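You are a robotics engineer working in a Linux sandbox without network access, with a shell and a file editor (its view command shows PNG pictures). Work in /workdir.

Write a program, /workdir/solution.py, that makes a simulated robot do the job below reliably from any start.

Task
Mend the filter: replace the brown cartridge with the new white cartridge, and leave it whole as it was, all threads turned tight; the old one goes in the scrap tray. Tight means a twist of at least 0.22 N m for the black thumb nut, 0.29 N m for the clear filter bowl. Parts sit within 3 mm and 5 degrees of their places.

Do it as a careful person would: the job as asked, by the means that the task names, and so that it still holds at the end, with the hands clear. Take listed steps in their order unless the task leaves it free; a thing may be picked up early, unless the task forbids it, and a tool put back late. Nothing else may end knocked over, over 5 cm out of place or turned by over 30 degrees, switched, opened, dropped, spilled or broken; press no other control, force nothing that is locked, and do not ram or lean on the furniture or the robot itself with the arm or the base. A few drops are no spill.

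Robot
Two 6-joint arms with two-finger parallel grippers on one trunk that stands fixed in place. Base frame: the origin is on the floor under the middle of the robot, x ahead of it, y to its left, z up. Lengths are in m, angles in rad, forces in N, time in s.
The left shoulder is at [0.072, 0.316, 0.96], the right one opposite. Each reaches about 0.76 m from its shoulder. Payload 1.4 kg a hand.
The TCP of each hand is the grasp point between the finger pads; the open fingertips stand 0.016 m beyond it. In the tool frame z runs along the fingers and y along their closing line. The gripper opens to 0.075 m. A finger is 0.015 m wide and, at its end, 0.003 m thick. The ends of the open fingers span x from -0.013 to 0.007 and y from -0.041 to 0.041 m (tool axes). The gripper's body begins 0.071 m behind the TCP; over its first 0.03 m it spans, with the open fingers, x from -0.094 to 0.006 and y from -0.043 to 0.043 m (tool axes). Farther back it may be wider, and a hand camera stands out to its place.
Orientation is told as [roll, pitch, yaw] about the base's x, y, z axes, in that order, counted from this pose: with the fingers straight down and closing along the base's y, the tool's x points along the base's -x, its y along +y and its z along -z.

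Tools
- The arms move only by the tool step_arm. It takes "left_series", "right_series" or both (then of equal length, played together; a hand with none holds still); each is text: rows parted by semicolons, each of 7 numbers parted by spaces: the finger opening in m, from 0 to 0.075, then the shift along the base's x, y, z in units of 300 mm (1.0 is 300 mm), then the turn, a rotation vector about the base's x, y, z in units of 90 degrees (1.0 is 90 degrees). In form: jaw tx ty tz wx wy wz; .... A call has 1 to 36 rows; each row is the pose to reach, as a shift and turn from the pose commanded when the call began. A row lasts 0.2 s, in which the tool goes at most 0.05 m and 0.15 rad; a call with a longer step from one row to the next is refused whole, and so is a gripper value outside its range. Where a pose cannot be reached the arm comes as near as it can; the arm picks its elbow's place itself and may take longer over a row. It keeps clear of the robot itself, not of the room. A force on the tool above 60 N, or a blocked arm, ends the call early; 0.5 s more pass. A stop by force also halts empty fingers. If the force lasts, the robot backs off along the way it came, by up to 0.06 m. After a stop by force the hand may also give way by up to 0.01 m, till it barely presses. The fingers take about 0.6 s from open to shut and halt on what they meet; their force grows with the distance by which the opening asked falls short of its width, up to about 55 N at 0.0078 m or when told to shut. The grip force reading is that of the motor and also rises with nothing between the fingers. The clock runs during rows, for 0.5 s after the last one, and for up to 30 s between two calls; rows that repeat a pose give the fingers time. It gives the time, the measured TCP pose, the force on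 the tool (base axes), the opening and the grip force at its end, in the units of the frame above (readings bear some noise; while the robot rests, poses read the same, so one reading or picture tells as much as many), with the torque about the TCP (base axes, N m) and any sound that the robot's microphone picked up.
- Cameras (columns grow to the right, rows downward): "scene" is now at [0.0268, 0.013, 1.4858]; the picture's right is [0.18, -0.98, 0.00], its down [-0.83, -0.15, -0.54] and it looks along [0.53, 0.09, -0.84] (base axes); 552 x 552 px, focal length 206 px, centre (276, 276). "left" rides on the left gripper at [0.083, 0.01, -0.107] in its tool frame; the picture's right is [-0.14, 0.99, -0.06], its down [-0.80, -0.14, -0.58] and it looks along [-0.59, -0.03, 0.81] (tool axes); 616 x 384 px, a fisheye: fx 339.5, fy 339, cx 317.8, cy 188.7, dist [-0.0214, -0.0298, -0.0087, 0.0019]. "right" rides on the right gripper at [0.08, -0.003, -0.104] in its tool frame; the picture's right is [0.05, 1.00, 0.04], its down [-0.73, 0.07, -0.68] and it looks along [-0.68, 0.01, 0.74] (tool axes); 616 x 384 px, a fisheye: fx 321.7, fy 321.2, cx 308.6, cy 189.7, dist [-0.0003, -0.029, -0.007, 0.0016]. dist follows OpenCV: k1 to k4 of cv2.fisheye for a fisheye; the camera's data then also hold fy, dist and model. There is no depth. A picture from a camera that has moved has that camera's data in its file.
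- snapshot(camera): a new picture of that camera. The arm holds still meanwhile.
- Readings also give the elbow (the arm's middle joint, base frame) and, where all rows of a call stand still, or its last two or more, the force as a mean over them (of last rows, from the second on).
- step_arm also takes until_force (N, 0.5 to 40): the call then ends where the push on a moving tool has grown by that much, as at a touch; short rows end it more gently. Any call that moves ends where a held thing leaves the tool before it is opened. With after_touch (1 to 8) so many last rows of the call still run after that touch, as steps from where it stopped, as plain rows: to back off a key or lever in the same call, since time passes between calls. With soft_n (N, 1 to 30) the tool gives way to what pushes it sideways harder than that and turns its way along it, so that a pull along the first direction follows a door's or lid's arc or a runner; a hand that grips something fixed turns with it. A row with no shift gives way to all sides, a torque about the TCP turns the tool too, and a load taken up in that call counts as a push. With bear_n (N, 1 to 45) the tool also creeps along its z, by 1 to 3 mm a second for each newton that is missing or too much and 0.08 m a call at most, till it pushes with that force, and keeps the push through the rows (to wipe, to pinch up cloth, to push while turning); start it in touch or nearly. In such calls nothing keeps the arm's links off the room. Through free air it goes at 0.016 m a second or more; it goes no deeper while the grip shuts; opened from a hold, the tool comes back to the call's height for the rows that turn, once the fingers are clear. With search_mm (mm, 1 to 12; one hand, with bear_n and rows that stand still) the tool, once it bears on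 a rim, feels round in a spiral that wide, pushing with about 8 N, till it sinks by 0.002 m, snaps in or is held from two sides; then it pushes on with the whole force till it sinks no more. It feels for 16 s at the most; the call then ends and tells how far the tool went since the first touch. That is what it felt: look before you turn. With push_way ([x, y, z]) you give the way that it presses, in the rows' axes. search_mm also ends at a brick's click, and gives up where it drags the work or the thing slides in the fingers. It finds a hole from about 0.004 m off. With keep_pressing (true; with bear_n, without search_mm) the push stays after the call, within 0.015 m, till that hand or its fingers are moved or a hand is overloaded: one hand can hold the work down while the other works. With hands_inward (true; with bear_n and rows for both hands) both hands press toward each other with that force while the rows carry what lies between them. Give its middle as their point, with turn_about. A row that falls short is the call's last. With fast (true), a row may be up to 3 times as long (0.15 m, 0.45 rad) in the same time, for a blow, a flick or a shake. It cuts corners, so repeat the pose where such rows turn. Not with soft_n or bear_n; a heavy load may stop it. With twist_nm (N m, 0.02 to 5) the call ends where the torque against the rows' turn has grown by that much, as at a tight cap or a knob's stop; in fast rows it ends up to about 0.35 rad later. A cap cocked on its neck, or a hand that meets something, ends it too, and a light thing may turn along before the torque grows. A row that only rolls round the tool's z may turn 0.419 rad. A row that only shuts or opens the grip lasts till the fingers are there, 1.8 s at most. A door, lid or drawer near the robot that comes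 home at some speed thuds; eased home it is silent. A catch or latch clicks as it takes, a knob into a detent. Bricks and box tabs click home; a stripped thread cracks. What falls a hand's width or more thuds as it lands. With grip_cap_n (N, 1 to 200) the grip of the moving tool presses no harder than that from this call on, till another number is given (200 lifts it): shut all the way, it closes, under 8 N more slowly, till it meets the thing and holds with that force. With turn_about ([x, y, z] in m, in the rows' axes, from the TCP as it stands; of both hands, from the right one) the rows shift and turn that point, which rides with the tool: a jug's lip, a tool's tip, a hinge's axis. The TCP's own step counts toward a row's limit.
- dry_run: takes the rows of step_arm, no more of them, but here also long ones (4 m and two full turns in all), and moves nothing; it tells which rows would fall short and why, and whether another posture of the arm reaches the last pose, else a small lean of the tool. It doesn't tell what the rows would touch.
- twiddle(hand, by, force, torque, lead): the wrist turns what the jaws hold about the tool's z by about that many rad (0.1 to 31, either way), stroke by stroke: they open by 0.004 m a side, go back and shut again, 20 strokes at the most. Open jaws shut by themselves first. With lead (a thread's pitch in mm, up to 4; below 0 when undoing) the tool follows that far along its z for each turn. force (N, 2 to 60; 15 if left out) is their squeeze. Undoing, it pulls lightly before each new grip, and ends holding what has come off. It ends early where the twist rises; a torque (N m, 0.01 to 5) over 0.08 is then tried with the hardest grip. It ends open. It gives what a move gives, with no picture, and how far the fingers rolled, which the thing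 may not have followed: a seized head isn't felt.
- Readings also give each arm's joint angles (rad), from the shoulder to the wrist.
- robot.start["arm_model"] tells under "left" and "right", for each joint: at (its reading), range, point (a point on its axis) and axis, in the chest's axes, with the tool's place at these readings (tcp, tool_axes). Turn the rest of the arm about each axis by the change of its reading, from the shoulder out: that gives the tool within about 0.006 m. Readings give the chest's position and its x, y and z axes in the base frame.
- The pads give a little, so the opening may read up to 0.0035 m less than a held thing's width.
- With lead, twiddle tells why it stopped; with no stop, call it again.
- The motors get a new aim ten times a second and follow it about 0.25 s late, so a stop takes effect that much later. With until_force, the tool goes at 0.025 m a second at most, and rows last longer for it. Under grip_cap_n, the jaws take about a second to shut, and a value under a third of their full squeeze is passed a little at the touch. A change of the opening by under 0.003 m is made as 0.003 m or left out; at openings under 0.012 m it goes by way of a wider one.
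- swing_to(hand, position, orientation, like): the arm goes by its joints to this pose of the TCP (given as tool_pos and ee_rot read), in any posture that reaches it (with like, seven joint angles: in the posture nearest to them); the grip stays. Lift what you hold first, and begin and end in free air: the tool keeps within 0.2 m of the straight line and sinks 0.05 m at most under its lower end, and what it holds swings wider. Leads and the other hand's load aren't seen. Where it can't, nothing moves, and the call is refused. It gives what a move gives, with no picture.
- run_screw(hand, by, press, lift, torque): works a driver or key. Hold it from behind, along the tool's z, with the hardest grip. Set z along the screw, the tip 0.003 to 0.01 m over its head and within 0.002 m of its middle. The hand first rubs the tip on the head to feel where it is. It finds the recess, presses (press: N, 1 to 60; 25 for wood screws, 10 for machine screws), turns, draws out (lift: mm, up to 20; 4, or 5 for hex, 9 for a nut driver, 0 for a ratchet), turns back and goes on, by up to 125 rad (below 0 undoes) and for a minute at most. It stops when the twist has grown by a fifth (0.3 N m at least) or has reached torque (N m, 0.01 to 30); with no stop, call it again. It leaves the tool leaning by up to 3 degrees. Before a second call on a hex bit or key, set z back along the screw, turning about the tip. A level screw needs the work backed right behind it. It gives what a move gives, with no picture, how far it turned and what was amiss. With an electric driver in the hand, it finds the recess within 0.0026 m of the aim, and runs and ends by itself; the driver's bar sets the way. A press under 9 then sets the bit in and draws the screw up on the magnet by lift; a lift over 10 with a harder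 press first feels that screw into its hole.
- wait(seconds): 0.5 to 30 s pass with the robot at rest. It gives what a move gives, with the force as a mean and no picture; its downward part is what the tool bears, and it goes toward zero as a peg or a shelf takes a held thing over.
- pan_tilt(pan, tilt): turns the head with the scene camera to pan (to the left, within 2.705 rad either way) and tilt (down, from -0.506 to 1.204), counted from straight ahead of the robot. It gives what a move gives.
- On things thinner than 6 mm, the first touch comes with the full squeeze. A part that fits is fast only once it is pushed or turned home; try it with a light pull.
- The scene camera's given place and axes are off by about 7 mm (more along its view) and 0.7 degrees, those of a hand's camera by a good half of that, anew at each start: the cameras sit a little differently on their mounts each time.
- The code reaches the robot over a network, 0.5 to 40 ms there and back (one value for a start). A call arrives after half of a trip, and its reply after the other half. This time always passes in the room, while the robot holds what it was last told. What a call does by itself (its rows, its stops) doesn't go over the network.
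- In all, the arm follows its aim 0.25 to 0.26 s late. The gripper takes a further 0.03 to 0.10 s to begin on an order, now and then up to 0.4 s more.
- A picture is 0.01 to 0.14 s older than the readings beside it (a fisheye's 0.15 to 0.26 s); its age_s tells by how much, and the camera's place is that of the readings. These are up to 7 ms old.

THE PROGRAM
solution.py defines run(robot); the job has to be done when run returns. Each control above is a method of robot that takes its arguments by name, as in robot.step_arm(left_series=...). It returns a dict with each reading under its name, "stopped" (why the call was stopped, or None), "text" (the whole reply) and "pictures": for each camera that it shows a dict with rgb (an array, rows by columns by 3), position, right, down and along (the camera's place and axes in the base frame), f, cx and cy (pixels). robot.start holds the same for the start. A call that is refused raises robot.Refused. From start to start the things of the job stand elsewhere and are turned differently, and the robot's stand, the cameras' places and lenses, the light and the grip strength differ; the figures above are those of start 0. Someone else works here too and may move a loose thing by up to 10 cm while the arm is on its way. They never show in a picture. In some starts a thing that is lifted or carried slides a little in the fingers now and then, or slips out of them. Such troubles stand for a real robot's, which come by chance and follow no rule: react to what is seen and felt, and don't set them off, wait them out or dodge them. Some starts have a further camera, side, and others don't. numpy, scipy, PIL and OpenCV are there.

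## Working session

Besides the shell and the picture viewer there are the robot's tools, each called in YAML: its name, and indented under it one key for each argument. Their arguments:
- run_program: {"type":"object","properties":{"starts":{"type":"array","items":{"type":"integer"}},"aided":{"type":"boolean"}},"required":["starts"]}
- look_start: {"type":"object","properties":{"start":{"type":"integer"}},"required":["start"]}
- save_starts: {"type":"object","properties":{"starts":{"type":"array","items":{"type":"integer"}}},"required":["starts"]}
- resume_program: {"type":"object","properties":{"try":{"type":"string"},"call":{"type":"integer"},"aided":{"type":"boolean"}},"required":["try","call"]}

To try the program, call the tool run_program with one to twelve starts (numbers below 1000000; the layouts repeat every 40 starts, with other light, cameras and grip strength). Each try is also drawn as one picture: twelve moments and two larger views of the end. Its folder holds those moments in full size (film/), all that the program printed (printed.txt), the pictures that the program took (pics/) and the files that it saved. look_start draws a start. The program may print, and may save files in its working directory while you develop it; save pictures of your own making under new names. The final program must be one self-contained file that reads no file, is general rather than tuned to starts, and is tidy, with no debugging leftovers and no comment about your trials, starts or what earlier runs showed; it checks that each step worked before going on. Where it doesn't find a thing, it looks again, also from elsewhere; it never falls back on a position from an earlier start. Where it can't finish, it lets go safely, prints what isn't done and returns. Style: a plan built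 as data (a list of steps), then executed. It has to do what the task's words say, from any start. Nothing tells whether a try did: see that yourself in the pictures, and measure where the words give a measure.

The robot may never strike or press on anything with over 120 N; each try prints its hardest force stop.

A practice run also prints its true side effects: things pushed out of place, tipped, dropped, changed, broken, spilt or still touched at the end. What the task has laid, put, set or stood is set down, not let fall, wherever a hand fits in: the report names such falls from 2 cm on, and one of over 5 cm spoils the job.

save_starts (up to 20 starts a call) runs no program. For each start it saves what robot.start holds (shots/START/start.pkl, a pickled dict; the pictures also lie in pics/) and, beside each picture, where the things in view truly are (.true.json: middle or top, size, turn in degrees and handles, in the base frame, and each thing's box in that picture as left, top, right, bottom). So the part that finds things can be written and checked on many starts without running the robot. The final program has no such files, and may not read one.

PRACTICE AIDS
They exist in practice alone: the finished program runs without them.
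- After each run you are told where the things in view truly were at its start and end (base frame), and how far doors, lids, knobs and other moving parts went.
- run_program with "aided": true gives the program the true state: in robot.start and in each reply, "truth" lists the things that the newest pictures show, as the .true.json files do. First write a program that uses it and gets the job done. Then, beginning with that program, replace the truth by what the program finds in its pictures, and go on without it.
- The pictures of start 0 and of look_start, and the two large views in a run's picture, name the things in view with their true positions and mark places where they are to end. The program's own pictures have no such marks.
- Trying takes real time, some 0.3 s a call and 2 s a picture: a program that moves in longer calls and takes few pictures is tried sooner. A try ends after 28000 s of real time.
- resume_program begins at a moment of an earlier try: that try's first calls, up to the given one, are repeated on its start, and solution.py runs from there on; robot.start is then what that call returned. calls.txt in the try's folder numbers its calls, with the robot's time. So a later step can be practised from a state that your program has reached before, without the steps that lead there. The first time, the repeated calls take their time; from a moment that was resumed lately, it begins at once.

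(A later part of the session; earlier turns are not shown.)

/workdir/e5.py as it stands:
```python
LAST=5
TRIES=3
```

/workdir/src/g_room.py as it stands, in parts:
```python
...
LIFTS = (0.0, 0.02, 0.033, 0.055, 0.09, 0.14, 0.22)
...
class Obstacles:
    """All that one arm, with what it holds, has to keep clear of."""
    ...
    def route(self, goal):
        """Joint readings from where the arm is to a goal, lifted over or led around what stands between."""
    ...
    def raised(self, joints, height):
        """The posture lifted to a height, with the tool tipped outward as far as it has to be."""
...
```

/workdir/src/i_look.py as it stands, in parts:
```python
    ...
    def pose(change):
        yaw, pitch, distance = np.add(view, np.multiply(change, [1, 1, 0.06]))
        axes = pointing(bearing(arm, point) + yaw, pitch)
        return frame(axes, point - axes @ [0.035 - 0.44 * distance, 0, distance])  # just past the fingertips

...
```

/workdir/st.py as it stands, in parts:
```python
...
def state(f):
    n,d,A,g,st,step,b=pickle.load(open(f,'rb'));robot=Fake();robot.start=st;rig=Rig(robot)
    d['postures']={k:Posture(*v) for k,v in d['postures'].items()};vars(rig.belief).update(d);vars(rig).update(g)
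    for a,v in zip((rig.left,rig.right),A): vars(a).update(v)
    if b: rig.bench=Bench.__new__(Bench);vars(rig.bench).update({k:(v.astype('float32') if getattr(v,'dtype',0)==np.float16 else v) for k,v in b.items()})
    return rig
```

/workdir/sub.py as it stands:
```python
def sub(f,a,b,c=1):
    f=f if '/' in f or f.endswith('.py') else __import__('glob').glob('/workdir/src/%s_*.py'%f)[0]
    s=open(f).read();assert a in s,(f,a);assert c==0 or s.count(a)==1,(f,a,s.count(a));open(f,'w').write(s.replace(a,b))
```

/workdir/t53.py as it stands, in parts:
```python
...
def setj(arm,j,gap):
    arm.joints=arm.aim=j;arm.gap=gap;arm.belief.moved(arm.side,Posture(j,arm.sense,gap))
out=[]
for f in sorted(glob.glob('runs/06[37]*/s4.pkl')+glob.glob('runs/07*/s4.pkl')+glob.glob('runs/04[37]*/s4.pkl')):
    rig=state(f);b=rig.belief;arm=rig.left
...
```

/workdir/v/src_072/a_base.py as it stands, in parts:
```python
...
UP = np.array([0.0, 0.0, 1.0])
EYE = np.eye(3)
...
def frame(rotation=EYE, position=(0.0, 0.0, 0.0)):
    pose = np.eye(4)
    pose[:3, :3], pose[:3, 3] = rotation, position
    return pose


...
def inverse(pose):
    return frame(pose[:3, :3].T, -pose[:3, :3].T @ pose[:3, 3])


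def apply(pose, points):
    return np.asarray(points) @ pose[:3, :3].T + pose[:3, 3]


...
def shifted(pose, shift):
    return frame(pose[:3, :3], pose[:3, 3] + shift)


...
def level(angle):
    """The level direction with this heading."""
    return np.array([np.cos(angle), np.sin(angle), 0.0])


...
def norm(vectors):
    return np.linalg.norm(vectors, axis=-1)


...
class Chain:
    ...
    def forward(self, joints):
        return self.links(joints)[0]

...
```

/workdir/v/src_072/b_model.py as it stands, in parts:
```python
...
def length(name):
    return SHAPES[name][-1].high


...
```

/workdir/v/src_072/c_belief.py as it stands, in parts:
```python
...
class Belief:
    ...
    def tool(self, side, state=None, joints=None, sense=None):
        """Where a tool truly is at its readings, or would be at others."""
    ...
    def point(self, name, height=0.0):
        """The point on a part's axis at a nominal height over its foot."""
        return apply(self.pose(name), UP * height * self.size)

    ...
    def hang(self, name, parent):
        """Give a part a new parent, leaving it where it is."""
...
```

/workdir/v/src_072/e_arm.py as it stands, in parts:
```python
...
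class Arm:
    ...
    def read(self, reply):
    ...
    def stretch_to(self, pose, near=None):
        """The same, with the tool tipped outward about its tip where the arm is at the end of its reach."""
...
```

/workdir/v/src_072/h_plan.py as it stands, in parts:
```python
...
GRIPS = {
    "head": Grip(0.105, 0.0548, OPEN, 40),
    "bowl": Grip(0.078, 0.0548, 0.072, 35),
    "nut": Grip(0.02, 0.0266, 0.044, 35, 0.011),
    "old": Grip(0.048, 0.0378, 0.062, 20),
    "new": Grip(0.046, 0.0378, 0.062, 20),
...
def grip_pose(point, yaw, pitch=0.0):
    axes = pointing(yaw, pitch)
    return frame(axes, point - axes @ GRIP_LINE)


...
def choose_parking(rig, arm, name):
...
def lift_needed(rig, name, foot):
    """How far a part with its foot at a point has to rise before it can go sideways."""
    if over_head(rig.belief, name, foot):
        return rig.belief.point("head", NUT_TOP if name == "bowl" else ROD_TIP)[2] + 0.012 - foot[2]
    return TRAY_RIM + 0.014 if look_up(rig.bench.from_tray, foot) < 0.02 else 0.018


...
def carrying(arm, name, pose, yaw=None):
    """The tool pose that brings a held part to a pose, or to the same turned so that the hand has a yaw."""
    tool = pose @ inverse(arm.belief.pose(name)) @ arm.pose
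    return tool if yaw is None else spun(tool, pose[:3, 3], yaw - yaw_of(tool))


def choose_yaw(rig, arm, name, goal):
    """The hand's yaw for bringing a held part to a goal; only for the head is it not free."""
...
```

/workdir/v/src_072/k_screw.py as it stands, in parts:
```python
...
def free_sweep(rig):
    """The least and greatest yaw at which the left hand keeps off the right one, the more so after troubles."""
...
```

```bash
cd /workdir && cat src/l_steps.py src/m_run.py src/z_run.py
```

```text
# --------------------------------------------------------------------------
# The steps of the job
# --------------------------------------------------------------------------

def survey(rig):
    belief = rig.belief
    for arm in (rig.left, rig.right):
        rig.play(arm, np.linspace(arm.joints, PARKED, 15)[1:])
    picture = take_overview(rig)
    rig.bench = Bench(picture, belief.table)
    caps = cap_places(picture, belief.table + 0.067, rig.bench.from_mat < 0.1)
    if not caps:
        raise Trouble("the white cartridge is not to be seen")
    belief.put("new", "table", [*caps[0], MAT_TOP, 0, 0, 0], ROUGHLY)
    belief.put("head", "table", [*rig.bench.filter_places[0], 0, 0, 0, 0], ROUGHLY)
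    belief.put("old", "head", [0, 0, SEATS["old"], 0, 0, 0], NUDGED / 6)
    for name in THREADS:
        belief.put(name, "head", [0, 0, SEATS[name] + 0.0005, 0, 0, 0], RAISED / 2)


def look_closer(rig):
    study(rig, rig.left)
    locate_tray(rig, rig.left)


def stands_at(belief, goal, shift, angle):
    way = offset(belief.pose("head"), goal)
    return belief.parents["head"] == "table" and norm(way[:2]) < shift and norm(way[3:]) < angle


def move_filter(rig, goal):
    if not stands_at(rig.belief, goal, 0.005, 0.05):
        shift_part(rig, rig.left, "head", goal)
    if not stands_at(rig.belief, goal, 0.012, 0.1):
        raise Trouble("the filter has come down beside its place")


def bring_filter(rig):
    arm = rig.left
    if rig.station is None or rig.bench.bare(rig.station[:3, 3]) < 0.03:
        rig.station = choose_station(rig)
        if arm.part:
            lay_down(rig, arm)
    recover(rig, arm, "head")
    if not arm.part:
        rig.belief.name_ports(heading(rig.station[:3, 0]))
    move_filter(rig, rig.station)
    study(rig, arm)


def return_filter(rig):
    recover(rig, rig.left, "head")
    move_filter(rig, rig.belief.home if rig.belief.has_home else rig.station)


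def before_port(rig, distance):
    for lean in LEANS:
        hold = port_pose(rig, rig.belief.pose("head"), lean)
        joints = rig.right.solve(hold)
        if joints is not None and joints[2] > STRAIGHT_ELBOW + 0.1:
            break
    return backed(hold, distance)


def grip_port(rig):
    belief, arm = rig.belief, rig.right
    arm.jaw = PORT_OPENING
    rig.reach(arm, before_port(rig, 0.03), 0.003, 0.015)
    check(rig, arm, "head")
    rig.reach(arm, before_port(rig, 0.025), 0.0015)
    for outward in (0.0, 0.003, 0.006):  # a fingertip may catch the port's hexagon
        rig.glide(arm, shifted(before_port(rig, 0.0), outward * belief.pose("head")[:3, 0]), 0.006, rest=3)
        rig.set_jaw(arm, 0.0)
        rig.relax(arm)
        if not holds_port(rig):
            rig.set_jaw(arm, PORT_OPENING)
        belief.loosen("head", NUDGED)
        check(rig, arm, "head")
        if holds_port(rig):
            return
    rig.lost.add("head")
    raise Trouble("the port is not between the fingers")


def hold_head(rig):
    belief, arm = rig.belief, rig.right
    if holds_port(rig):
        way = offset(arm.pose, before_port(rig, 0.0))
        if norm(way[:3]) < 0.008 and norm(way[3:]) < 0.17:
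            return
        let_go_of_head(rig)
    if belief.parents["nut"] == "head" and not stands_at(belief, rig.station, 0.03, 0.3):
        clear_hands(rig)
        bring_filter(rig)
    if not rig.left.part:
        park(rig, rig.left)
    if arm.pictures < 4 or "head" in rig.lost:
        study(rig, arm)
    travel(rig, arm, before_port(rig, 0.08))
    check(rig, arm, "head")
    if norm(offset(arm.pose, before_port(rig, 0.08))[:3]) > 0.025:
        raise Trouble("the filter has moved")
    grip_port(rig)


def clear_hands(rig):
    let_go_of_head(rig)
    for arm in (rig.left, rig.right):
        if arm.part:
            lay_down(rig, arm)
        park(rig, arm)


def take_off(rig, name):
    belief, arm = rig.belief, rig.left
    recover(rig, arm, "head")
    retrieve(rig, name)
    if belief.parents[name] == "head":
        hold_head(rig)
        unscrew(rig, name)
    spot = choose_parking(rig, arm, name)
    if arm.part or norm(belief.point(name) - spot) > 0.025:
        shift_part(rig, arm, name, frame(EYE, spot))


def in_tray(rig):
    return rig.belief.parents["old"] == "table" and look_up(rig.bench.from_tray, rig.belief.middle("old")) < -0.015


def scrap_cartridge(rig):
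    belief, arm = rig.belief, rig.left
    recover(rig, arm, "head")
    if not arm.part:
        locate_tray(rig, arm)
        if "old" in rig.lost:
            find(rig, arm, "old")
    if not in_tray(rig):
        recover(rig, arm, "old")
        goal = frame(EYE, [*rig.bench.tray, belief.table + TRAY_FLOOR])
        take(rig, arm, "old", goal)
        set_down(rig, arm, "old", goal, bring_over(rig, arm, "old", goal))
        locate_tray(rig, arm)
    if not in_tray(rig):
        raise Trouble("the brown cartridge is not in the scrap tray")


def feel_down_rod(rig, arm, height, yaw):
    """Let the white cartridge down to a height, trying a little to each side where it sticks."""
    belief = rig.belief
    for count in range(9):
        aside = 0.001 * np.sqrt(3 * count) * level(2.4 * count)
        if count:
            over = on_head(belief, height_over_head(belief, "new") + 0.006)
            rig.glide(arm, carrying(arm, "new", shifted(over, aside), yaw), 0.005)
        rig.glide(arm, carrying(arm, "new", shifted(on_head(belief, height), aside), yaw), 0.005, rest=2)
        if height_over_head(belief, "new") < height + 0.004:
            return
    raise Trouble("the white cartridge sticks on the rod")


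def fitting_arm(rig):
    """An arm that reaches the white cartridge and the head; the other one passes the cartridge on if need be."""
    belief = rig.belief
    arm = min(rig.left, rig.right, key=lambda each: (not each.part, stretch(each, belief.point("new"))))
    park(rig, rig.other(arm))
    recover(rig, arm, "new")
    if stretch(arm, belief.point("head")) > FAR:
        if arm.part or stretch(rig.other(arm), belief.point("new")) > FAR:
            shift_part(rig, arm, "new", frame(EYE, choose_parking(rig, arm, "new")))
        park(rig, arm)
        arm = rig.other(arm)
    return arm


def fit_cartridge(rig):
    belief, arm = rig.belief, fitting_arm(rig)
    recover(rig, arm, "head")
    if belief.parents["new"] != "head":
        goal = on_head(belief, SEATS["new"])
        take_for_fitting(rig, arm, "new", goal)
        yaw = bring_over(rig, arm, "new", goal, 0.005)
        lowered = arm_spheres(arm, arm.stretch_to(carrying(arm, "new", goal, yaw)), OPEN)
        face(rig, rig.other(arm), belief.point("head", 0.1), ROD_VIEW, lowered)
        check_grip(rig, arm, "new")
        check(rig, rig.other(arm), "head")
        centre_over_head(rig, arm, "new", ROD_TIP + 0.008, yaw, 0.0018)
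        for height in (ROD_TIP - 0.009, ROD_TIP - 0.022, SEATS["new"] + 0.006):
            feel_down_rod(rig, arm, height, yaw)
        lower(rig, arm, "new", on_head(belief, SEATS["new"]), yaw)
        belief.put("new", "head", [0, 0, SEATS["new"], 0, 0, 0], NUDGED / 3)
        belief.loosen("head", NUDGED / 3)
        release(rig, arm, GRIPS["new"].opening)
    check_from_both_sides(rig, arm, "head", "new")


def screw_on(rig, name):
    belief, arm = rig.belief, rig.left
    recover(rig, arm, "head")
    retrieve(rig, name)
    hold_head(rig)
    if belief.parents[name] == "head":
        straddle(rig, arm, name, free_sweep(rig)[1])
    else:
        start_thread(rig, name)
    if thread_height(belief, name) > LAST_TURNS:
        run_down(rig, name)
    if not looks_seated(rig, name):
        unscrew(rig, name)
        raise Trouble(f"the {TITLES[name]} has not run down its thread")
    tighten(rig, name)
    release(rig, arm, GRIPS[name].opening)
    if not looks_seated(rig, name):
        raise Trouble(f"the {TITLES[name]} stands off its seat")


Step = namedtuple("Step", "title action arguments", defaults=((),))

HANDS_AWAY = Step("take the hands away", clear_hands)
PLAN = [
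    Step("look over the table", survey),
    Step("take a closer look at the filter and the scrap tray", look_closer),
    Step("stand the filter where both hands reach it", bring_filter),
    Step("hold the filter's head", hold_head),
    Step("unscrew the bowl and set it aside", take_off, ("bowl",)),
    Step("unscrew the thumb nut and set it aside", take_off, ("nut",)),
    Step("let go of the head", clear_hands),
    Step("put the brown cartridge in the scrap tray", scrap_cartridge),
    Step("put the white cartridge on the rod", fit_cartridge),
    Step("hold the head again", hold_head),
    Step("screw the thumb nut on tight", screw_on, ("nut",)),
    Step("screw the bowl on tight", screw_on, ("bowl",)),
    Step("let go of the mended filter", clear_hands),
    Step("stand the filter back in its place", return_filter),
    HANDS_AWAY,
]


# --------------------------------------------------------------------------
# Carrying out the plan
# --------------------------------------------------------------------------

TRIES = 6


def take_stock(rig):
    """After a trouble: see what the hands still hold, and get them clear of the work."""
    rig.call("wait", seconds=1.0)
    rig.left.off_middle.clear()
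    name = rig.left.part
    if name in THREADS and holds(rig.left, name) and may_have_caught(rig.belief, name):
        comes_off(rig, name)
    for arm in (rig.left, rig.right):
        name = arm.part
        if name and holds(arm, name):
            lift(rig, arm, name)
            rig.belief.loosen(name, 2 * SLID)
            rig.lost = rig.lost - {name} | set(missing(rig, arm, name))
        elif name:
            lose(rig, name)
            release(rig, arm, GRIPS[name].opening)
        elif not is_parked(arm) and not (arm is rig.right and holds_port(rig)):
            release(rig, arm, max(arm.gap + 0.012, PORT_OPENING))


def attempt(rig, step):
    """Every step picks up from wherever a trouble has left it."""
    rig.left.shunned, rig.right.shunned = [], []
    for count in range(TRIES):
        try:
            if count:
                take_stock(rig)
            step.action(rig, *step.arguments)
            return True
        except (Trouble, ValueError, IndexError, cv2.error) as trouble:
            print(f"Trying to {step.title}: {trouble}")
            for arm in (rig.left, rig.right):
                arm.shunned.append(arm.joints)
    return False


def give_up(rig, undone):
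    attempt(rig, HANDS_AWAY)
    print("Not done:", "; ".join(step.title for step in undone if step is not HANDS_AWAY) or HANDS_AWAY.title)


def run(robot):
    rig = Rig(robot)
    for index, step in enumerate(PLAN):
        if not attempt(rig, step):
            give_up(rig, PLAN[index:])
            return
    print("The filter is mended.")
```

```bash
cd /workdir && cat > e_.py <<'E'
from sub import sub
sub('g','''    def heights(self, goal):
        """The tool's least heights at both ends of a way; a part goes across higher than what it was lifted off."""
        heights = np.array([self.arm.chain.forward(end)[2, 3] for end in (self.arm.joints, goal)])
        return np.maximum(heights, heights[0] + 0.006) if self.held else heights

''','')
sub('g','''        ends, lowest = (self.arm.joints, goal), self.heights(goal).min()
''','''        ends = self.arm.joints, goal
        heights = [self.arm.chain.forward(end)[2, 3] for end in ends]
        lowest = heights[0] + 0.006 if self.held else min(heights)  # a part has to clear what it was lifted off
''')
sub('g','''                yield [ends[0], first, by_way_of, last, goal]
''','''                yield [ends[0], first, by_way_of, last, goal]
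            yield [ends[0], first, (first + 2 * last) / 3, goal]
''')
sub('g','''            first, last = map(self.raised, ends, self.heights(goal) + chance.choice(LIFTS, 2))
''','''            first, last = (self.raised(end, chain.forward(end)[2, 3] + chance.choice(LIFTS)) for end in ends)
''')
E
python e_.py && python build.py devlib.py trace.py e5.py && cat > t56.py <<'E'
exec(open('t53.py').read().split('out=[]')[0])
def rim(rig,path):
    b=rig.belief;arm=rig.left
    rel=inverse(arm.pose)@b.pose('bowl');ring=np.array([.027*level(a) for a in np.arange(0,6.28,.1)]);m=1
    for p,q in zip(path,path[1:]):
        for j in np.linspace(p,q,6):
            r=apply(b.tool('left',None,j)@rel,ring)-b.point('nut',length('nut'))
            over=norm(r[:,:2])<.016
            if over.any(): m=min(m,r[over,2].min())
    return round(m*1000)
out=[]
for f in sorted(glob.glob('runs/06[37]*/s4.pkl')+glob.glob('runs/07*/s4.pkl')+glob.glob('runs/04[37]*/s4.pkl')):
    rig=state(f);b=rig.belief;arm=rig.left
    yaw=free_sweep(rig)[1];y0=yaw
    setj(arm,arm.stretch_to(grip_pose(b.point('bowl',GRIPS['bowl'].height),yaw)),0.055);arm.jaw=0
    b.hang('bowl','left')
    setj(arm,arm.stretch_to(shifted(arm.pose,UP*(lift_needed(rig,'bowl',b.point('bowl'))-.002)),arm.joints),0.055)
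    over=b.pose('bowl')
    spot=choose_parking(rig,arm,'bowl') if '073' not in f else np.r_[.43,.34,b.table]
    goal=frame(EYE,spot);yaw=choose_yaw(rig,arm,'bowl',goal)
    try:
        path=[arm.joints]+Obstacles(rig,arm).route(arm.stretch_to(carrying(arm,'bowl',shifted(goal,UP*.018),yaw)))
        m=rim(rig,path)
        setj(arm,path[-1],0.055)
        back=[arm.joints]+Obstacles(rig,arm).route(arm.stretch_to(carrying(arm,'bowl',shifted(over,UP*float(sys.argv[1])),y0)))
    except Trouble as e:
        print('FAIL',f,e,spot,yaw);continue
    out.append((m,rim(rig,back),f[5:-7].replace('_start','/')))
print(sorted(out))
E
grep -n "bring_over" src/k_screw.py; OMP_NUM_THREADS=1 python t56.py 0.007
```

```text
[(14, 16, '047/125'), (15, 16, '043/64'), (15, 16, '047/122'), (15, 16, '063/150'), (15, 16, '067/162'), (16, 15, '063/151'), (16, 16, '043/104'), (16, 16, '043/111'), (16, 17, '043/118'), (16, 17, '047/117'), (16, 17, '063/157'), (16, 17, '063/158'), (16, 17, '070/154'), (16, 17, '071/154'), (16, 18, '043/116'), (16, 18, '063/156'), (17, 1, '063/155'), (17, 5, '063/161'), (17, 8, '047/115'), (17, 16, '043/117'), (17, 16, '063/160'), (17, 17, '043/114'), (17, 17, '043/61'), (17, 17, '047/120'), (17, 17, '047/124'), (17, 17, '063/153'), (17, 17, '063/154'), (17, 17, '067/164'), (17, 17, '070/172'), (17, 18, '043/67'), (17, 18, '047/121'), (17, 18, '063/152'), (18, 3, '070/159'), (18, 5, '063/159'), (18, 16, '043/41'), (18, 18, '043/115'), (18, 18, '067/166'), (19, 0, '073/189'), (19, 8, '047/123'), (19, 8, '067/163'), (20, 7, '043/119')]
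```

```bash
cd /workdir && cat src/k_screw.py
```

```text
# --------------------------------------------------------------------------
# Turning threads: the left hand turns, the right one holds the head
# --------------------------------------------------------------------------

DRAGGING, SEATED = 0.1, 0.2  # twists in N m that a running thread gives seldom, and never
LAST_TURNS = 0.0025  # a part that is seen so near its seat may well be on it
NEARLY_HOME = 0.004  # a part that stops higher over its seat has not run down its thread


def arc(point, shift, first, last, step=0.3):
    """Poses of the hand that turn it about the upright line through a point, which shifts meanwhile."""
    shares = np.linspace(0, 1, int(abs(last - first) / step) + 2)[1:]
    return [grip_pose(point + shift * share, first + (last - first) * share) for share in shares]


def free_sweep(rig):
    """The least and greatest yaw at which the left hand keeps off the right one, the more so after troubles."""
    arm, holder = rig.left, bulk(rig.right)
    point = rig.belief.point("head", SEATS["bowl"] + GRIPS["bowl"].height)
    yaws = np.linspace(*sweep(rig, rig.belief.pose("head")), 25)
    gaps = [gap_between(arm_spheres(arm, arm.stretch_to(grip_pose(point, yaw)), OPEN), holder) for yaw in yaws]
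    return yaws[gaps >= np.minimum(0.014 + 0.003 * len(arm.shunned), np.median(gaps))][[0, -1]]


def twist(rig):
    """The clockwise torque of the left hand, by its wrist's give and by the motors, whichever is less."""
    arm = rig.left
    clockwise = -arm.chain.links(arm.joints)[2][5, 2]
    torques = np.array([clockwise * STIFFNESS[5] * (arm.aim - arm.joints)[5], rig.reply["left_torque"][2]])
    friction = np.array([STIFFNESS[5] * arm.trail[5], 0.08])
    return min(torques - np.clip(torques, -friction, friction), key=abs)


def height_over_head(belief, name):
    return (belief.point(name) - belief.point("head"))[2] / belief.size


def thread_height(belief, name):
    """How far a part is over its seat."""
    return height_over_head(belief, name) - SEATS[name]


def note_turn(belief, name, angle):
    travel_along = THREADS[name].pitch * angle / (2 * np.pi)
    height = np.clip(thread_height(belief, name) + travel_along, -0.001, THREADS[name].length + 0.002)
    belief.mean[belief.slots[name][2]] = SEATS[name] + height
    belief.loosen(name, [0, 0, travel_along, 0, 0, 0])
    belief.loosen("head", NUDGED / 3)


def may_have_caught(belief, name):
    return over_head(belief, name, belief.point(name)) and thread_height(belief, name) < THREADS[name].length + 0.012


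def note_caught(belief, name):
    height = SEATS[name] + min(thread_height(belief, name), THREADS[name].length)
    belief.put(name, "head", [0, 0, height, 0, 0, 0], RAISED / 2)


def stroke(rig, name, first, last, squeeze, rise, pull, step=0.3):
    """Open, swing to one yaw, close and turn to another; tell how far the hand has risen in the turn.

    Where the fingers turn out to be off the part's middle, the next stroke of that way makes up for it.
    """
    arm, point = rig.left, rig.belief.point(name, GRIPS[name].height)
    way = np.sign(round(last - first))
    aside = arm.off_middle[way] * level(first)
    back = arm.path(arc(point, aside, yaw_of(arm.pose), first))
    swing = [arm.aim] + arm.aims(back)
    for joints in back:
        arm.pass_through(joints)
    turning = arm.aims(arm.path(arc(point + aside, UP * rise - aside, first, last, step)), PULL * pull)
    aims = swing + swing[-1:] * 6 + turning + turning[-1:] * 2
    jaws = [GRIPS[name].opening * (row <= len(swing)) for row in range(len(aims))]
    rig.play(arm, aims, jaws, fast=True, grip_cap_n=squeeze)
    if not holds_port(rig):
        raise Trouble("the head has slipped from the right hand")
    if not holds(arm, name):
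        lose(rig, name)
        raise Trouble(f"the {TITLES[name]} is not between the fingers")
    miss = (point - apply(arm.pose, GRIP_LINE)) @ level(last)
    arm.off_middle[way] = np.clip(arm.off_middle[way] + 0.4 * abs(way) * miss, -0.008, 0.008)
    note_turn(rig.belief, name, last - first)
    return arm.pose[2, 3] - point[2]


def comes_off(rig, name):
    """Try whether the gripped part follows the hand up, or is fast on the head."""
    belief, arm, start, holder = rig.belief, rig.left, rig.left.pose, rig.right.pose
    rig.set_jaw(arm, 0.0, GRIPS[name].force)
    for pull, least in ((0.008, 0.0025), (0.016, 0.009)):
        rig.glide(arm, shifted(start, UP * pull), 0.004, rest=3)
        if offset(start, arm.pose)[2] < least or offset(holder, rig.right.pose)[2] > 0.0015:
            rig.relax(arm)
            note_caught(belief, name)
            return False
    if arm.part != name:
        belief.put(name, "left", [-GRIP_LINE[0], 0, -GRIPS[name].height * belief.size, 0, 0, 0], GRIPPED + RAISED)
    return True


def unscrew(rig, name):
    """Turn a part back, pulling lightly, till it is free in the hand."""
    belief, arm, thread = rig.belief, rig.left, THREADS[name]
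    first, last = free_sweep(rig)
    straddle(rig, arm, name, first)
    stuck = True
    for count in range(int(4 * np.pi * thread.length / thread.pitch / (last - first))):
        if stuck and thread_height(belief, name) < NEARLY_HOME:
            rise = stroke(rig, name, first, last, HARDEST, 0.003, 3.0, 0.08)
        else:
            if stuck:  # a part that has dropped back on its thread locks till it is turned in
                stroke(rig, name, last, first, thread.squeeze, 0.0, -1.5)
            rise = stroke(rig, name, first, last, thread.squeeze, 0.003, 3.0)
        stuck = twist(rig) < -SEATED
        if (rise > 0.0038 or thread_height(belief, name) > thread.length + 0.001) and comes_off(rig, name):
            return
        if count % 4 == 0 or stuck:
            belief.loosen("head", NUDGED)
            check(rig, arm, "head")
    raise Trouble(f"the {TITLES[name]} does not come off")


def come_beside_head(rig, name, height, yaw):
    """Bring the held part to a height beside the head, on a side where there is room."""
    arm, over, obstacles = rig.left, on_head(rig.belief, height), Obstacles(rig, rig.left)
    poses = [carrying(arm, name, shifted(over, -0.05 * level(bearing(arm, over[:3, 3]) + side)), yaw) for side in YAWS]
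    travel(rig, arm, easiest(poses, lambda pose: obstacles.strain([pose], arm.spread),
                             f"bringing the {TITLES[name]} to the head", 0.3 * np.abs(YAWS)))


def start_thread(rig, name):
    """Set a part squarely on its thread and give it a first turn."""
    belief, arm, thread = rig.belief, rig.left, THREADS[name]
    last, first = free_sweep(rig)
    top = SEATS[name] + thread.length
    take_for_fitting(rig, arm, name, on_head(belief, top))
    clear = lift_needed(rig, name, belief.point("head")) / belief.size
    come_beside_head(rig, name, clear, first - 0.2)
    check_grip(rig, arm, name, "head")
    centre_over_head(rig, arm, name, clear - 0.002, first - 0.2, 0.002)
    centre_over_head(rig, arm, name, top + 0.008, first, 0.0009)
    rig.glide(arm, carrying(arm, name, on_head(belief, top - 0.001), first), 0.003, -3 * PULL, rest=2)
    start, axis = arm.pose, belief.point("head")
    turning = [spun(start, axis, angle) for angle in np.linspace(0, last - first, 15)[1:]]
    rig.follow(arm, arm.path(turning), -4 * PULL, rest=3)
    belief.loosen("head", NUDGED / 3)
    belief.loosen(name, GRIPPED)
    check_from_both_sides(rig, arm, name, "head")
    if height_over_head(belief, name) > top + 0.0012 and comes_off(rig, name):
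        raise Trouble(f"the {TITLES[name]} has not caught its thread")
    note_caught(belief, name)


def run_down(rig, name):
    """Turn a part down to its seat, in a grip so light that it slips there."""
    arm, thread = rig.left, THREADS[name]
    last, first = free_sweep(rig)
    for count in range(int(3 * np.pi * thread.length / thread.pitch / (first - last))):
        stroke(rig, name, first, last, thread.squeeze, thread.pitch * (last - first) / (2 * np.pi), -1.5 * (count < 3))
        height = thread_height(rig.belief, name)
        if height < -0.0005 or twist(rig) > (DRAGGING if height < LAST_TURNS else SEATED):
            break
        if count % 4 == 3:
            check(rig, arm, "head")
    rig.relax(arm)
    rig.set_jaw(arm, GRIPS[name].opening)


def looks_seated(rig, name):
    rig.belief.loosen("head", NUDGED)
    check_from_both_sides(rig, rig.left, "head", name)
    return thread_height(rig.belief, name) < NEARLY_HOME


def tighten(rig, name):
    """Turn a part on in the hardest grip, little by little, till its twist is well over what is asked."""
    belief, arm, thread = rig.belief, rig.left, THREADS[name]
    last, first = free_sweep(rig)
    reached = 0.0
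    for _ in range(8):
        yaw = first - 0.03
        stroke(rig, name, first, yaw, HARDEST, 0.0, 0.0)
        point, firm = belief.point(name, GRIPS[name].height), 0
        while yaw > last and firm < 2:
            step = 0.01 if firm else np.clip((thread.torque - twist(rig)) / 7, 0.025, 0.08)
            rig.follow(arm, arm.path([grip_pose(point, yaw - step)]), rest=2)
            yaw, firm = yaw - step, firm + 1 if twist(rig) > thread.torque else 0
        before, reached = reached, twist(rig)
        rig.relax(arm)
        note_turn(belief, name, yaw - first)
        belief.loosen("head", NUDGED)
        if firm == 2 or min(before, reached) > 0.7 * thread.torque:  # smooth pads may slip at less
            print(f"The {TITLES[name]} is tightened with {reached:.2f} N m.")
            return
        check(rig, arm, "head")
    raise Trouble(f"the {TITLES[name]} does not get tight")
```

```bash
cd /workdir && cp -r src v/src_074 && python build.py src/z_run.py; python lint2.py; python lint.py | grep -v unused; awk 'length>120' solution.py | wc -l; cp solution.py v/final_074.py; wc -l solution.py; head -40 solution.py
```

```text
attrs never read set()
defs unused ['__init__', '__init__', '__init__', '__init__', '__init__', '__init__', '__init__', '__init__', '__init__']
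globals unused []
long []
once: []
0
2595 solution.py
"""Mend a water filter: swap its brown cartridge for the white one and screw it together tight.

The job is the list PLAN at the end of this file. The scene camera maps the table. The hand cameras fit the parts'
shapes to their pictures, which also shows how far the soft arms are from their readings. The filter is loose on the
table, so it is stood where both arms reach it: the right hand holds a port while the left one turns the threads.
"""

import re
from collections import defaultdict, namedtuple
from copy import deepcopy
from functools import lru_cache

import cv2
import numpy as np
from scipy.spatial.transform import Rotation

UP = np.array([0.0, 0.0, 1.0])
EYE = np.eye(3)
FINGERS_DOWN = np.diag([-1.0, 1.0, -1.0])
JOINTS = [0, 1, 3, 4, 5, 6]  # the readings list one joint that does not move
OPEN = 0.075
PLATE = np.array([0.152, 0.405, 0.9])  # the front left corner of the plate that bears the arms


class Trouble(Exception):
    """A step did not have the effect that it should have."""


# --------------------------------------------------------------------------
# Geometry
# --------------------------------------------------------------------------

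def turn(vector):
    """The rotation matrix of a rotation vector."""
    return cv2.Rodrigues(np.asarray(vector, float))[0]


def turn_vector(matrix):
    return Rotation.from_matrix(matrix).as_rotvec()
```

run_program:
  starts: [190,191,192,193,194,195,196,197,198,199,200,201]

```text
start 190: the simulator could not run this start; take another

start 191: the simulator could not run this start; take another

start 192: the simulator could not run this start; take another

start 193: the simulator could not run this start; take another

start 194: the simulator could not run this start; take another

start 195: the simulator could not run this start; take another

start 196: the simulator could not run this start; take another

start 197: the simulator could not run this start; take another

start 198: the simulator could not run this start; take another

start 199: the simulator could not run this start; take another

start 200: the simulator could not run this start; take another

start 201: the simulator could not run this start; take another
```

```bash
cd /workdir; df -h . /tmp | cat; du -sh runs; ls -t runs | head -15; python -c "import ast;ast.parse(open('solution.py').read());import solution;print('imports ok')"
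```

```text
Filesystem      Size  Used Avail Use% Mounted on
/dev/vda        252G   19G   63G  23% /
/dev/vda        252G   19G   63G  23% /
17G	runs
074_start193
074_start194
074_start192
074_start196
074_start200
074_start195
074_start190
074_start191
074_start198
074_start199
074_start201
074_start197
073_start189
072_start187
072_start184
imports ok
```

```bash
cd /workdir && ls -laR runs/074_start193 runs/074_start197 | head -30; cat runs/074_start193/* 2>/dev/null | head
```

```text
runs/074_start193:
total 144
drwxr-xr-x   4 agent agent   4096 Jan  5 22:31 .
drwxr-xr-x 315 agent agent  12288 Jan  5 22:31 ..
drwxr-xr-x   2 agent agent   4096 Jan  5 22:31 .link
drwxr-xr-x   2 agent agent   4096 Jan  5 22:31 pics
-rw-r--r--   1 agent agent      0 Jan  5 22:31 printed.txt
-rw-r--r--   1 agent agent 119525 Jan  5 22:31 solution.py

runs/074_start193/.link:
total 92
drwxr-xr-x 2 agent agent 4096 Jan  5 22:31 .
drwxr-xr-x 4 agent agent 4096 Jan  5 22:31 ..
-rw-r--r-- 1 agent agent 3231 Jan  1  1970 answer0
-rw-r--r-- 1 agent agent 1735 Jan  1  1970 answer1
-rw-r--r-- 1 agent agent 1759 Jan  1  1970 answer2
-rw-r--r-- 1 agent agent 1611 Jan  1  1970 answer3
-rw-r--r-- 1 agent agent 1769 Jan  1  1970 answer4
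-rw-r--r-- 1 agent agent   88 Jan  1  1970 answer5
-rw-r--r-- 1 agent agent 1893 Jan  1  1970 answer6
-rw-r--r-- 1 agent agent   86 Jan  1  1970 answer7
-rw-r--r-- 1 agent agent 1901 Jan  1  1970 answer8
-rw-r--r-- 1 agent agent   86 Jan  1  1970 answer9
-rw-r--r-- 1 agent agent  987 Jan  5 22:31 call1
-rw-r--r-- 1 agent agent 1315 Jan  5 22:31 call10
-rw-r--r-- 1 agent agent  988 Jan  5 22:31 call2
-rw-r--r-- 1 agent agent   71 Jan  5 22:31 call3
-rw-r--r-- 1 agent agent   57 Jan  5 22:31 call4
-rw-r--r-- 1 agent agent   64 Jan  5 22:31 call5
-rw-r--r-- 1 agent agent  991 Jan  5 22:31 call6
"""Mend a water filter: swap its brown cartridge for the white one and screw it together tight.

The job is the list PLAN at the end of this file. The scene camera maps the table. The hand cameras fit the parts'
shapes to their pictures, which also shows how far the soft arms are from their readings. The filter is loose on the
table, so it is stood where both arms reach it: the right hand holds a port while the left one turns the threads.
"""

import re
from collections import defaultdict, namedtuple
from copy import deepcopy
```

run_program:
  starts: [202]

```text
start 202: the program ran to its end; ended at 849 s after 358 calls; force stops 0; side effects: none; picture: runs/075_start202/film.png
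truly, at the start (base frame, m): brass filter head middle [0.439, 0.271, 0.793], turned -68.0 degrees; white cartridge middle [0.406, -0.378, 0.775], turned 13.0 degrees; black thumb nut middle [0.439, 0.271, 0.846], turned 111.0 degrees; clear filter bowl middle [0.439, 0.271, 0.82], turned -140.0 degrees; brown cartridge middle [0.439, 0.271, 0.809], turned -68.0 degrees; scrap tray top [0.43, 0.042, 0.741], turned -95.0 degrees; scrap tray middle [0.43, 0.042, 0.75], turned -95.0 degrees; filter leaflet middle [0.687, 0.194, 0.867], turned -90.0 degrees; filter parts tray middle [0.511, -0.315, 0.744], turned -89.0 degrees
truly, at the end (base frame, m): brass filter head middle [0.443, 0.268, 0.793], turned -68.0 degrees; white cartridge middle [0.443, 0.268, 0.809], turned -6.0 degrees; black thumb nut middle [0.443, 0.268, 0.844], turned 48.0 degrees; clear filter bowl middle [0.443, 0.268, 0.817], turned -60.0 degrees; brown cartridge middle [0.429, 0.04, 0.769], turned -48.0 degrees; scrap tray top [0.43, 0.042, 0.741], turned -95.0 degrees
The thumb nut is tightened with 0.55 N m.
The bowl is tightened with 0.81 N m.
The filter is mended.
```

```bash
cd /workdir && cmp solution.py v/final_074.py && echo same; ls -t runs | head -3
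```

```text
same
075_start202
074_start193
074_start194
```

run_program:
  starts: [203,204,205,206,207,208,209,210,211,212,213,214]

```text
start 203: the program ran to its end; ended at 1046 s after 402 calls; force stops 0; side effects: none; picture: runs/076_start203/film.png
truly, at the start (base frame, m): brass filter head middle [0.442, 0.244, 0.797], turned -109.0 degrees; white cartridge middle [0.444, -0.353, 0.778], turned -122.0 degrees; black thumb nut middle [0.442, 0.244, 0.849], turned -109.0 degrees; clear filter bowl middle [0.442, 0.244, 0.822], turned -109.0 degrees; brown cartridge middle [0.442, 0.244, 0.813], turned -109.0 degrees; scrap tray top [0.513, -0.007, 0.744], turned -38.0 degrees; scrap tray middle [0.513, -0.007, 0.753], turned -38.0 degrees
truly, at the end (base frame, m): brass filter head middle [0.443, 0.243, 0.797], turned -108.0 degrees; white cartridge middle [0.443, 0.244, 0.813], turned 79.0 degrees; black thumb nut middle [0.443, 0.243, 0.849], turned 31.0 degrees; clear filter bowl middle [0.443, 0.243, 0.822], turned -101.0 degrees; brown cartridge middle [0.511, -0.006, 0.773], turned -42.0 degrees; scrap tray top [0.513, -0.007, 0.744], turned -38.0 degrees
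The thumb nut is tightened with 0.57 N m.
The bowl is tightened with 0.83 N m.
The filter is mended.

start 204: the program ran to its end; ended at 1016 s after 434 calls; force stops 0; side effects: none; picture: runs/076_start204/film.png
truly, at the start (base frame, m): brass filter head middle [0.536, 0.267, 0.791], turned -118.0 degrees; white cartridge middle [0.57, -0.282, 0.773], turned 60.0 degrees; black thumb nut middle [0.536, 0.267, 0.843], turned -160.0 degrees; clear filter bowl middle [0.536, 0.267, 0.817], turned 46.0 degrees; brown cartridge middle [0.536, 0.267, 0.807], turned -118.0 degrees; scrap tray top [0.516, 0.068, 0.74], turned -73.0 degrees; scrap tray middle [0.516, 0.068, 0.749], turned -73.0 degrees; filter parts tray middle [0.577, -0.208, 0.743], turned -71.0 degrees
truly, at the end (base frame, m): brass filter head middle [0.535, 0.265, 0.791], turned -119.0 degrees; white cartridge middle [0.535, 0.264, 0.807], turned 157.0 degrees; black thumb nut middle [0.535, 0.265, 0.842], turned -43.0 degrees; clear filter bowl middle [0.535, 0.265, 0.816], turned 11.0 degrees; brown cartridge middle [0.521, 0.067, 0.768], turned 9.0 degrees; scrap tray top [0.516, 0.068, 0.74], turned -73.0 degrees
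The thumb nut is tightened with 0.55 N m.
The bowl is tightened with 0.82 N m.
The filter is mended.

start 205: the program ran to its end; ended at 1135 s after 507 calls; force stops 0; side effects: none; picture: runs/076_start205/film.png
truly, at the start (base frame, m): brass filter head middle [0.483, 0.111, 0.803], turned -86.0 degrees; white cartridge middle [0.277, -0.363, 0.783], turned 13.0 degrees; black thumb nut middle [0.483, 0.111, 0.86], turned -113.0 degrees; clear filter bowl middle [0.483, 0.111, 0.831], turned 150.0 degrees; brown cartridge middle [0.483, 0.111, 0.82], turned -86.0 degrees; scrap tray top [0.439, -0.124, 0.749], turned 127.0 degrees; hall door middle [0.293, 0.747, 1.009], turned to 0.0 degrees (shut 0.0, open 100.0); scrap tray middle [0.439, -0.124, 0.757], turned 127.0 degrees; filter parts tray middle [0.309, -0.375, 0.751], turned -131.0 degrees
truly, at the end (base frame, m): brass filter head middle [0.482, 0.108, 0.803], turned -86.0 degrees; white cartridge middle [0.482, 0.109, 0.82], turned 61.0 degrees; black thumb nut middle [0.482, 0.108, 0.858], turned -116.0 degrees; clear filter bowl middle [0.482, 0.108, 0.83], turned -77.0 degrees; brown cartridge middle [0.434, -0.128, 0.779], turned -42.0 degrees; scrap tray top [0.439, -0.124, 0.749], turned 127.0 degrees; short yellow arm middle [0.353, -0.683, 1.472], turned -129.0 degrees
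truly, parts that move: hall door turns from 0 (shut) to 100 (open) degrees: 0 at the start, 0 to 0 on the way, 0 at the end
The thumb nut is tightened with 0.53 N m.
Trying to screw the bowl on tight: the left hand cannot reach [0.465 0.088 0.794]
Trying to screw the bowl on tight: the filter is not where it should be
Trying to screw the bowl on tight: the filter is not where it should be
The bowl is tightened with 0.76 N m.
The filter is mended.

start 206: the program ran to its end; ended at 970 s after 400 calls; force stops 0; side effects: none; picture: runs/076_start206/film.png
truly, at the start (base frame, m): brass filter head middle [0.489, 0.25, 0.787], turned -116.0 degrees; white cartridge middle [0.557, -0.319, 0.768], turned 86.0 degrees; black thumb nut middle [0.489, 0.25, 0.841], turned -116.0 degrees; clear filter bowl middle [0.489, 0.25, 0.813], turned -116.0 degrees; brown cartridge middle [0.489, 0.25, 0.804], turned -116.0 degrees; scrap tray top [0.561, 0.066, 0.734], turned -99.0 degrees; scrap tray middle [0.561, 0.066, 0.743], turned -99.0 degrees; filter parts tray middle [0.615, -0.205, 0.737], turned -77.0 degrees
truly, at the end (base frame, m): brass filter head middle [0.493, 0.249, 0.787], turned -115.0 degrees; white cartridge middle [0.493, 0.249, 0.804], turned -145.0 degrees; black thumb nut middle [0.493, 0.249, 0.841], turned -37.0 degrees; clear filter bowl middle [0.493, 0.249, 0.813], turned -36.0 degrees; brown cartridge middle [0.56, 0.061, 0.763], turned 142.0 degrees; scrap tray top [0.561, 0.066, 0.734], turned -99.0 degrees
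The thumb nut is tightened with 0.53 N m.
The bowl is tightened with 0.81 N m.
The filter is mended.

start 207: the program ran to its end; ended at 960 s after 390 calls; force stops 0; side effects: none; picture: runs/076_start207/film.png
truly, at the start (base frame, m): brass filter head middle [0.401, -0.007, 0.798], turned -117.0 degrees; white cartridge middle [0.125, -0.516, 0.779], turned -82.0 degrees; black thumb nut middle [0.401, -0.007, 0.853], turned -17.0 degrees; clear filter bowl middle [0.401, -0.007, 0.825], turned 67.0 degrees; brown cartridge middle [0.401, -0.007, 0.815], turned -117.0 degrees; scrap tray top [0.311, -0.16, 0.745], turned -98.0 degrees; scrap tray middle [0.311, -0.16, 0.754], turned -98.0 degrees; filter parts tray middle [0.236, -0.496, 0.748], turned -122.0 degrees; filter leaflet middle [0.627, -0.265, 0.877], turned -120.0 degrees
truly, at the end (base frame, m): brass filter head middle [0.4, -0.006, 0.798], turned -117.0 degrees; white cartridge middle [0.401, -0.006, 0.815], turned -93.0 degrees; black thumb nut middle [0.4, -0.006, 0.851], turned 57.0 degrees; clear filter bowl middle [0.4, -0.006, 0.824], turned -56.0 degrees; brown cartridge middle [0.308, -0.161, 0.774], turned -86.0 degrees; scrap tray top [0.311, -0.16, 0.745], turned -98.0 degrees; grey spacer middle [0.411, -0.663, 1.45], turned -123.0 degrees
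The thumb nut is tightened with 0.53 N m.
The bowl is tightened with 0.73 N m.
The filter is mended.

start 208: the program ran to its end; ended at 1042 s after 423 calls; force stops 0; side effects: none; picture: runs/076_start208/film.png
truly, at the start (base frame, m): brass filter head middle [0.419, 0.324, 0.797], turned -134.0 degrees; white cartridge middle [0.483, -0.195, 0.778], turned -128.0 degrees; black thumb nut middle [0.419, 0.324, 0.851], turned -13.0 degrees; clear filter bowl middle [0.419, 0.324, 0.824], turned -11.0 degrees; brown cartridge middle [0.419, 0.324, 0.814], turned -134.0 degrees; scrap tray top [0.459, 0.086, 0.744], turned -78.0 degrees; scrap tray middle [0.459, 0.086, 0.752], turned -78.0 degrees; filter parts tray middle [0.567, -0.149, 0.747], turned -85.0 degrees
truly, at the end (base frame, m): brass filter head middle [0.421, 0.324, 0.797], turned -134.0 degrees; white cartridge middle [0.421, 0.324, 0.814], turned -15.0 degrees; black thumb nut middle [0.421, 0.324, 0.85], turned -175.0 degrees; clear filter bowl middle [0.421, 0.324, 0.823], turned -38.0 degrees; brown cartridge middle [0.455, 0.086, 0.773], turned 175.0 degrees; scrap tray top [0.459, 0.086, 0.744], turned -78.0 degrees
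Trying to screw the thumb nut on tight: the thumb nut has not caught its thread
The thumb nut is tightened with 0.56 N m.
The bowl is tightened with 0.79 N m.
The filter is mended.

start 209: the program ran to its end; ended at 1076 s after 418 calls; force stops 0; side effects: none; picture: runs/076_start209/film.png
truly, at the start (base frame, m): brass filter head middle [0.519, 0.259, 0.791], turned -62.0 degrees; white cartridge middle [0.401, -0.342, 0.772], turned 128.0 degrees; black thumb nut middle [0.519, 0.259, 0.845], turned -62.0 degrees; clear filter bowl middle [0.519, 0.259, 0.818], turned 34.0 degrees; brown cartridge middle [0.519, 0.259, 0.808], turned -62.0 degrees; scrap tray top [0.423, 0.044, 0.737], turned -121.0 degrees; scrap tray middle [0.423, 0.044, 0.746], turned -121.0 degrees; filter parts tray middle [0.504, -0.24, 0.74], turned -81.0 degrees; filter leaflet middle [0.728, 0.172, 0.87], turned -87.0 degrees
truly, at the end (base frame, m): brass filter head middle [0.521, 0.256, 0.791], turned -62.0 degrees; white cartridge middle [0.52, 0.257, 0.808], turned 136.0 degrees; black thumb nut middle [0.521, 0.256, 0.845], turned -53.0 degrees; clear filter bowl middle [0.521, 0.256, 0.817], turned -22.0 degrees; brown cartridge middle [0.418, 0.044, 0.767], turned -45.0 degrees; scrap tray top [0.423, 0.044, 0.737], turned -121.0 degrees; grey spacer middle [0.746, -0.314, 1.44], turned -95.0 degrees
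The thumb nut is tightened with 0.57 N m.
The bowl is tightened with 0.75 N m.
The filter is mended.

start 210: the program ran to its end; ended at 1059 s after 435 calls; force stops 0; side effects: none; picture: runs/076_start210/film.png
truly, at the start (base frame, m): brass filter head middle [0.432, 0.209, 0.8], turned -61.0 degrees; white cartridge middle [0.561, -0.319, 0.782], turned 19.0 degrees; black thumb nut middle [0.432, 0.209, 0.852], turned -36.0 degrees; clear filter bowl middle [0.432, 0.209, 0.825], turned 57.0 degrees; brown cartridge middle [0.432, 0.209, 0.816], turned -61.0 degrees; scrap tray top [0.457, 0.006, 0.75], turned -118.0 degrees; scrap tray middle [0.457, 0.006, 0.759], turned -118.0 degrees
truly, at the end (base frame, m): brass filter head middle [0.435, 0.21, 0.8], turned -61.0 degrees; white cartridge middle [0.435, 0.21, 0.816], turned 24.0 degrees; black thumb nut middle [0.435, 0.21, 0.85], turned -88.0 degrees; clear filter bowl middle [0.435, 0.21, 0.824], turned 63.0 degrees; brown cartridge middle [0.458, 0.007, 0.777], turned 21.0 degrees; scrap tray top [0.457, 0.006, 0.75], turned -118.0 degrees
Trying to put the white cartridge on the rod: the white cartridge is not where it should be
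Trying to screw the thumb nut on tight: the thumb nut has not caught its thread
The thumb nut is tightened with 0.55 N m.
The bowl is tightened with 0.77 N m.
The filter is mended.

start 211: the program ran to its end; ended at 982 s after 400 calls; force stops 0; side effects: none; picture: runs/076_start211/film.png
truly, at the start (base frame, m): brass filter head middle [0.355, 0.267, 0.792], turned -144.0 degrees; white cartridge middle [0.392, -0.268, 0.774], turned -1.0 degrees; black thumb nut middle [0.355, 0.267, 0.845], turned 179.0 degrees; clear filter bowl middle [0.355, 0.267, 0.817], turned -144.0 degrees; brown cartridge middle [0.355, 0.267, 0.808], turned -144.0 degrees; scrap tray top [0.386, 0.037, 0.741], turned -99.0 degrees; scrap tray middle [0.386, 0.037, 0.75], turned -99.0 degrees; filter parts tray middle [0.495, -0.245, 0.744], turned -114.0 degrees; filter leaflet middle [0.664, 0.153, 0.875], turned -96.0 degrees
truly, at the end (base frame, m): brass filter head middle [0.356, 0.267, 0.792], turned -144.0 degrees; white cartridge middle [0.356, 0.266, 0.808], turned 95.0 degrees; black thumb nut middle [0.356, 0.267, 0.844], turned -94.0 degrees; clear filter bowl middle [0.356, 0.267, 0.817], turned -113.0 degrees; brown cartridge middle [0.386, 0.031, 0.769], turned 131.0 degrees; scrap tray top [0.386, 0.037, 0.741], turned -99.0 degrees; grey spacer middle [0.666, -0.363, 1.446], turned -100.0 degrees; short yellow arm middle [0.641, -0.499, 1.462], turned -100.0 degrees
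Trying to put the white cartridge on the rod: the white cartridge is not where it should be
The thumb nut is tightened with 0.58 N m.
The bowl is tightened with 0.89 N m.
The filter is mended.

start 212: the program ran to its end; ended at 1052 s after 426 calls; force stops 0; side effects: none; picture: runs/076_start212/film.png
truly, at the start (base frame, m): brass filter head middle [0.486, 0.33, 0.803], turned -111.0 degrees; white cartridge middle [0.551, -0.162, 0.784], turned -98.0 degrees; black thumb nut middle [0.486, 0.33, 0.854], turned -8.0 degrees; clear filter bowl middle [0.486, 0.33, 0.827], turned -111.0 degrees; brown cartridge middle [0.486, 0.33, 0.819], turned -111.0 degrees; scrap tray top [0.493, 0.13, 0.752], turned -96.0 degrees; filter parts tray middle [0.644, -0.124, 0.755], turned -92.0 degrees; scrap tray middle [0.493, 0.13, 0.76], turned -96.0 degrees
truly, at the end (base frame, m): brass filter head middle [0.486, 0.331, 0.803], turned -111.0 degrees; white cartridge middle [0.485, 0.33, 0.819], turned 6.0 degrees; black thumb nut middle [0.486, 0.331, 0.854], turned -8.0 degrees; clear filter bowl middle [0.486, 0.331, 0.827], turned -39.0 degrees; brown cartridge middle [0.49, 0.131, 0.78], turned -151.0 degrees; scrap tray top [0.493, 0.13, 0.752], turned -96.0 degrees
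The thumb nut is tightened with 0.54 N m.
The bowl is tightened with 0.71 N m.
Trying to stand the filter back in its place: the filter has slid down through the fingers
The filter is mended.

start 213: the program ran to its end; ended at 863 s after 351 calls; force stops 0; side effects: none; picture: runs/076_start213/film.png
truly, at the start (base frame, m): brass filter head middle [0.365, 0.255, 0.791], turned -91.0 degrees; white cartridge middle [0.456, -0.282, 0.771], turned 114.0 degrees; black thumb nut middle [0.365, 0.255, 0.847], turned 73.0 degrees; clear filter bowl middle [0.365, 0.255, 0.818], turned 75.0 degrees; brown cartridge middle [0.365, 0.255, 0.808], turned -91.0 degrees; scrap tray top [0.409, 0.07, 0.736], turned -88.0 degrees; scrap tray middle [0.409, 0.07, 0.743], turned -88.0 degrees; filter leaflet middle [0.646, 0.198, 0.862], turned -86.0 degrees; filter parts tray middle [0.543, -0.202, 0.739], turned -107.0 degrees
truly, at the end (base frame, m): brass filter head middle [0.369, 0.256, 0.791], turned -92.0 degrees; white cartridge middle [0.368, 0.256, 0.808], turned 85.0 degrees; black thumb nut middle [0.369, 0.256, 0.845], turned -67.0 degrees; clear filter bowl middle [0.369, 0.256, 0.817], turned -84.0 degrees; brown cartridge middle [0.404, 0.069, 0.766], turned -73.0 degrees; scrap tray top [0.409, 0.07, 0.736], turned -88.0 degrees; grey spacer middle [0.735, 0.353, 1.439], turned -87.0 degrees
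The thumb nut is tightened with 0.55 N m.
The bowl is tightened with 0.71 N m.
The filter is mended.

start 214: the program ran to its end; ended at 942 s after 390 calls; force stops 0; side effects: none; picture: runs/076_start214/film.png
truly, at the start (base frame, m): brass filter head middle [0.515, 0.187, 0.79], turned -96.0 degrees; white cartridge middle [0.531, -0.343, 0.772], turned -25.0 degrees; black thumb nut middle [0.515, 0.187, 0.841], turned -96.0 degrees; clear filter bowl middle [0.515, 0.187, 0.817], turned 171.0 degrees; brown cartridge middle [0.515, 0.187, 0.806], turned -96.0 degrees; scrap tray top [0.524, 0.008, 0.739], turned -92.0 degrees; scrap tray middle [0.524, 0.008, 0.748], turned -92.0 degrees
truly, at the end (base frame, m): brass filter head middle [0.519, 0.189, 0.79], turned -95.0 degrees; white cartridge middle [0.518, 0.19, 0.806], turned -164.0 degrees; black thumb nut middle [0.519, 0.189, 0.841], turned 99.0 degrees; clear filter bowl middle [0.519, 0.189, 0.815], turned -25.0 degrees; brown cartridge middle [0.52, 0.011, 0.767], turned -25.0 degrees; scrap tray top [0.524, 0.008, 0.739], turned -92.0 degrees
The thumb nut is tightened with 0.59 N m.
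The bowl is tightened with 0.77 N m.
The filter is mended.
```

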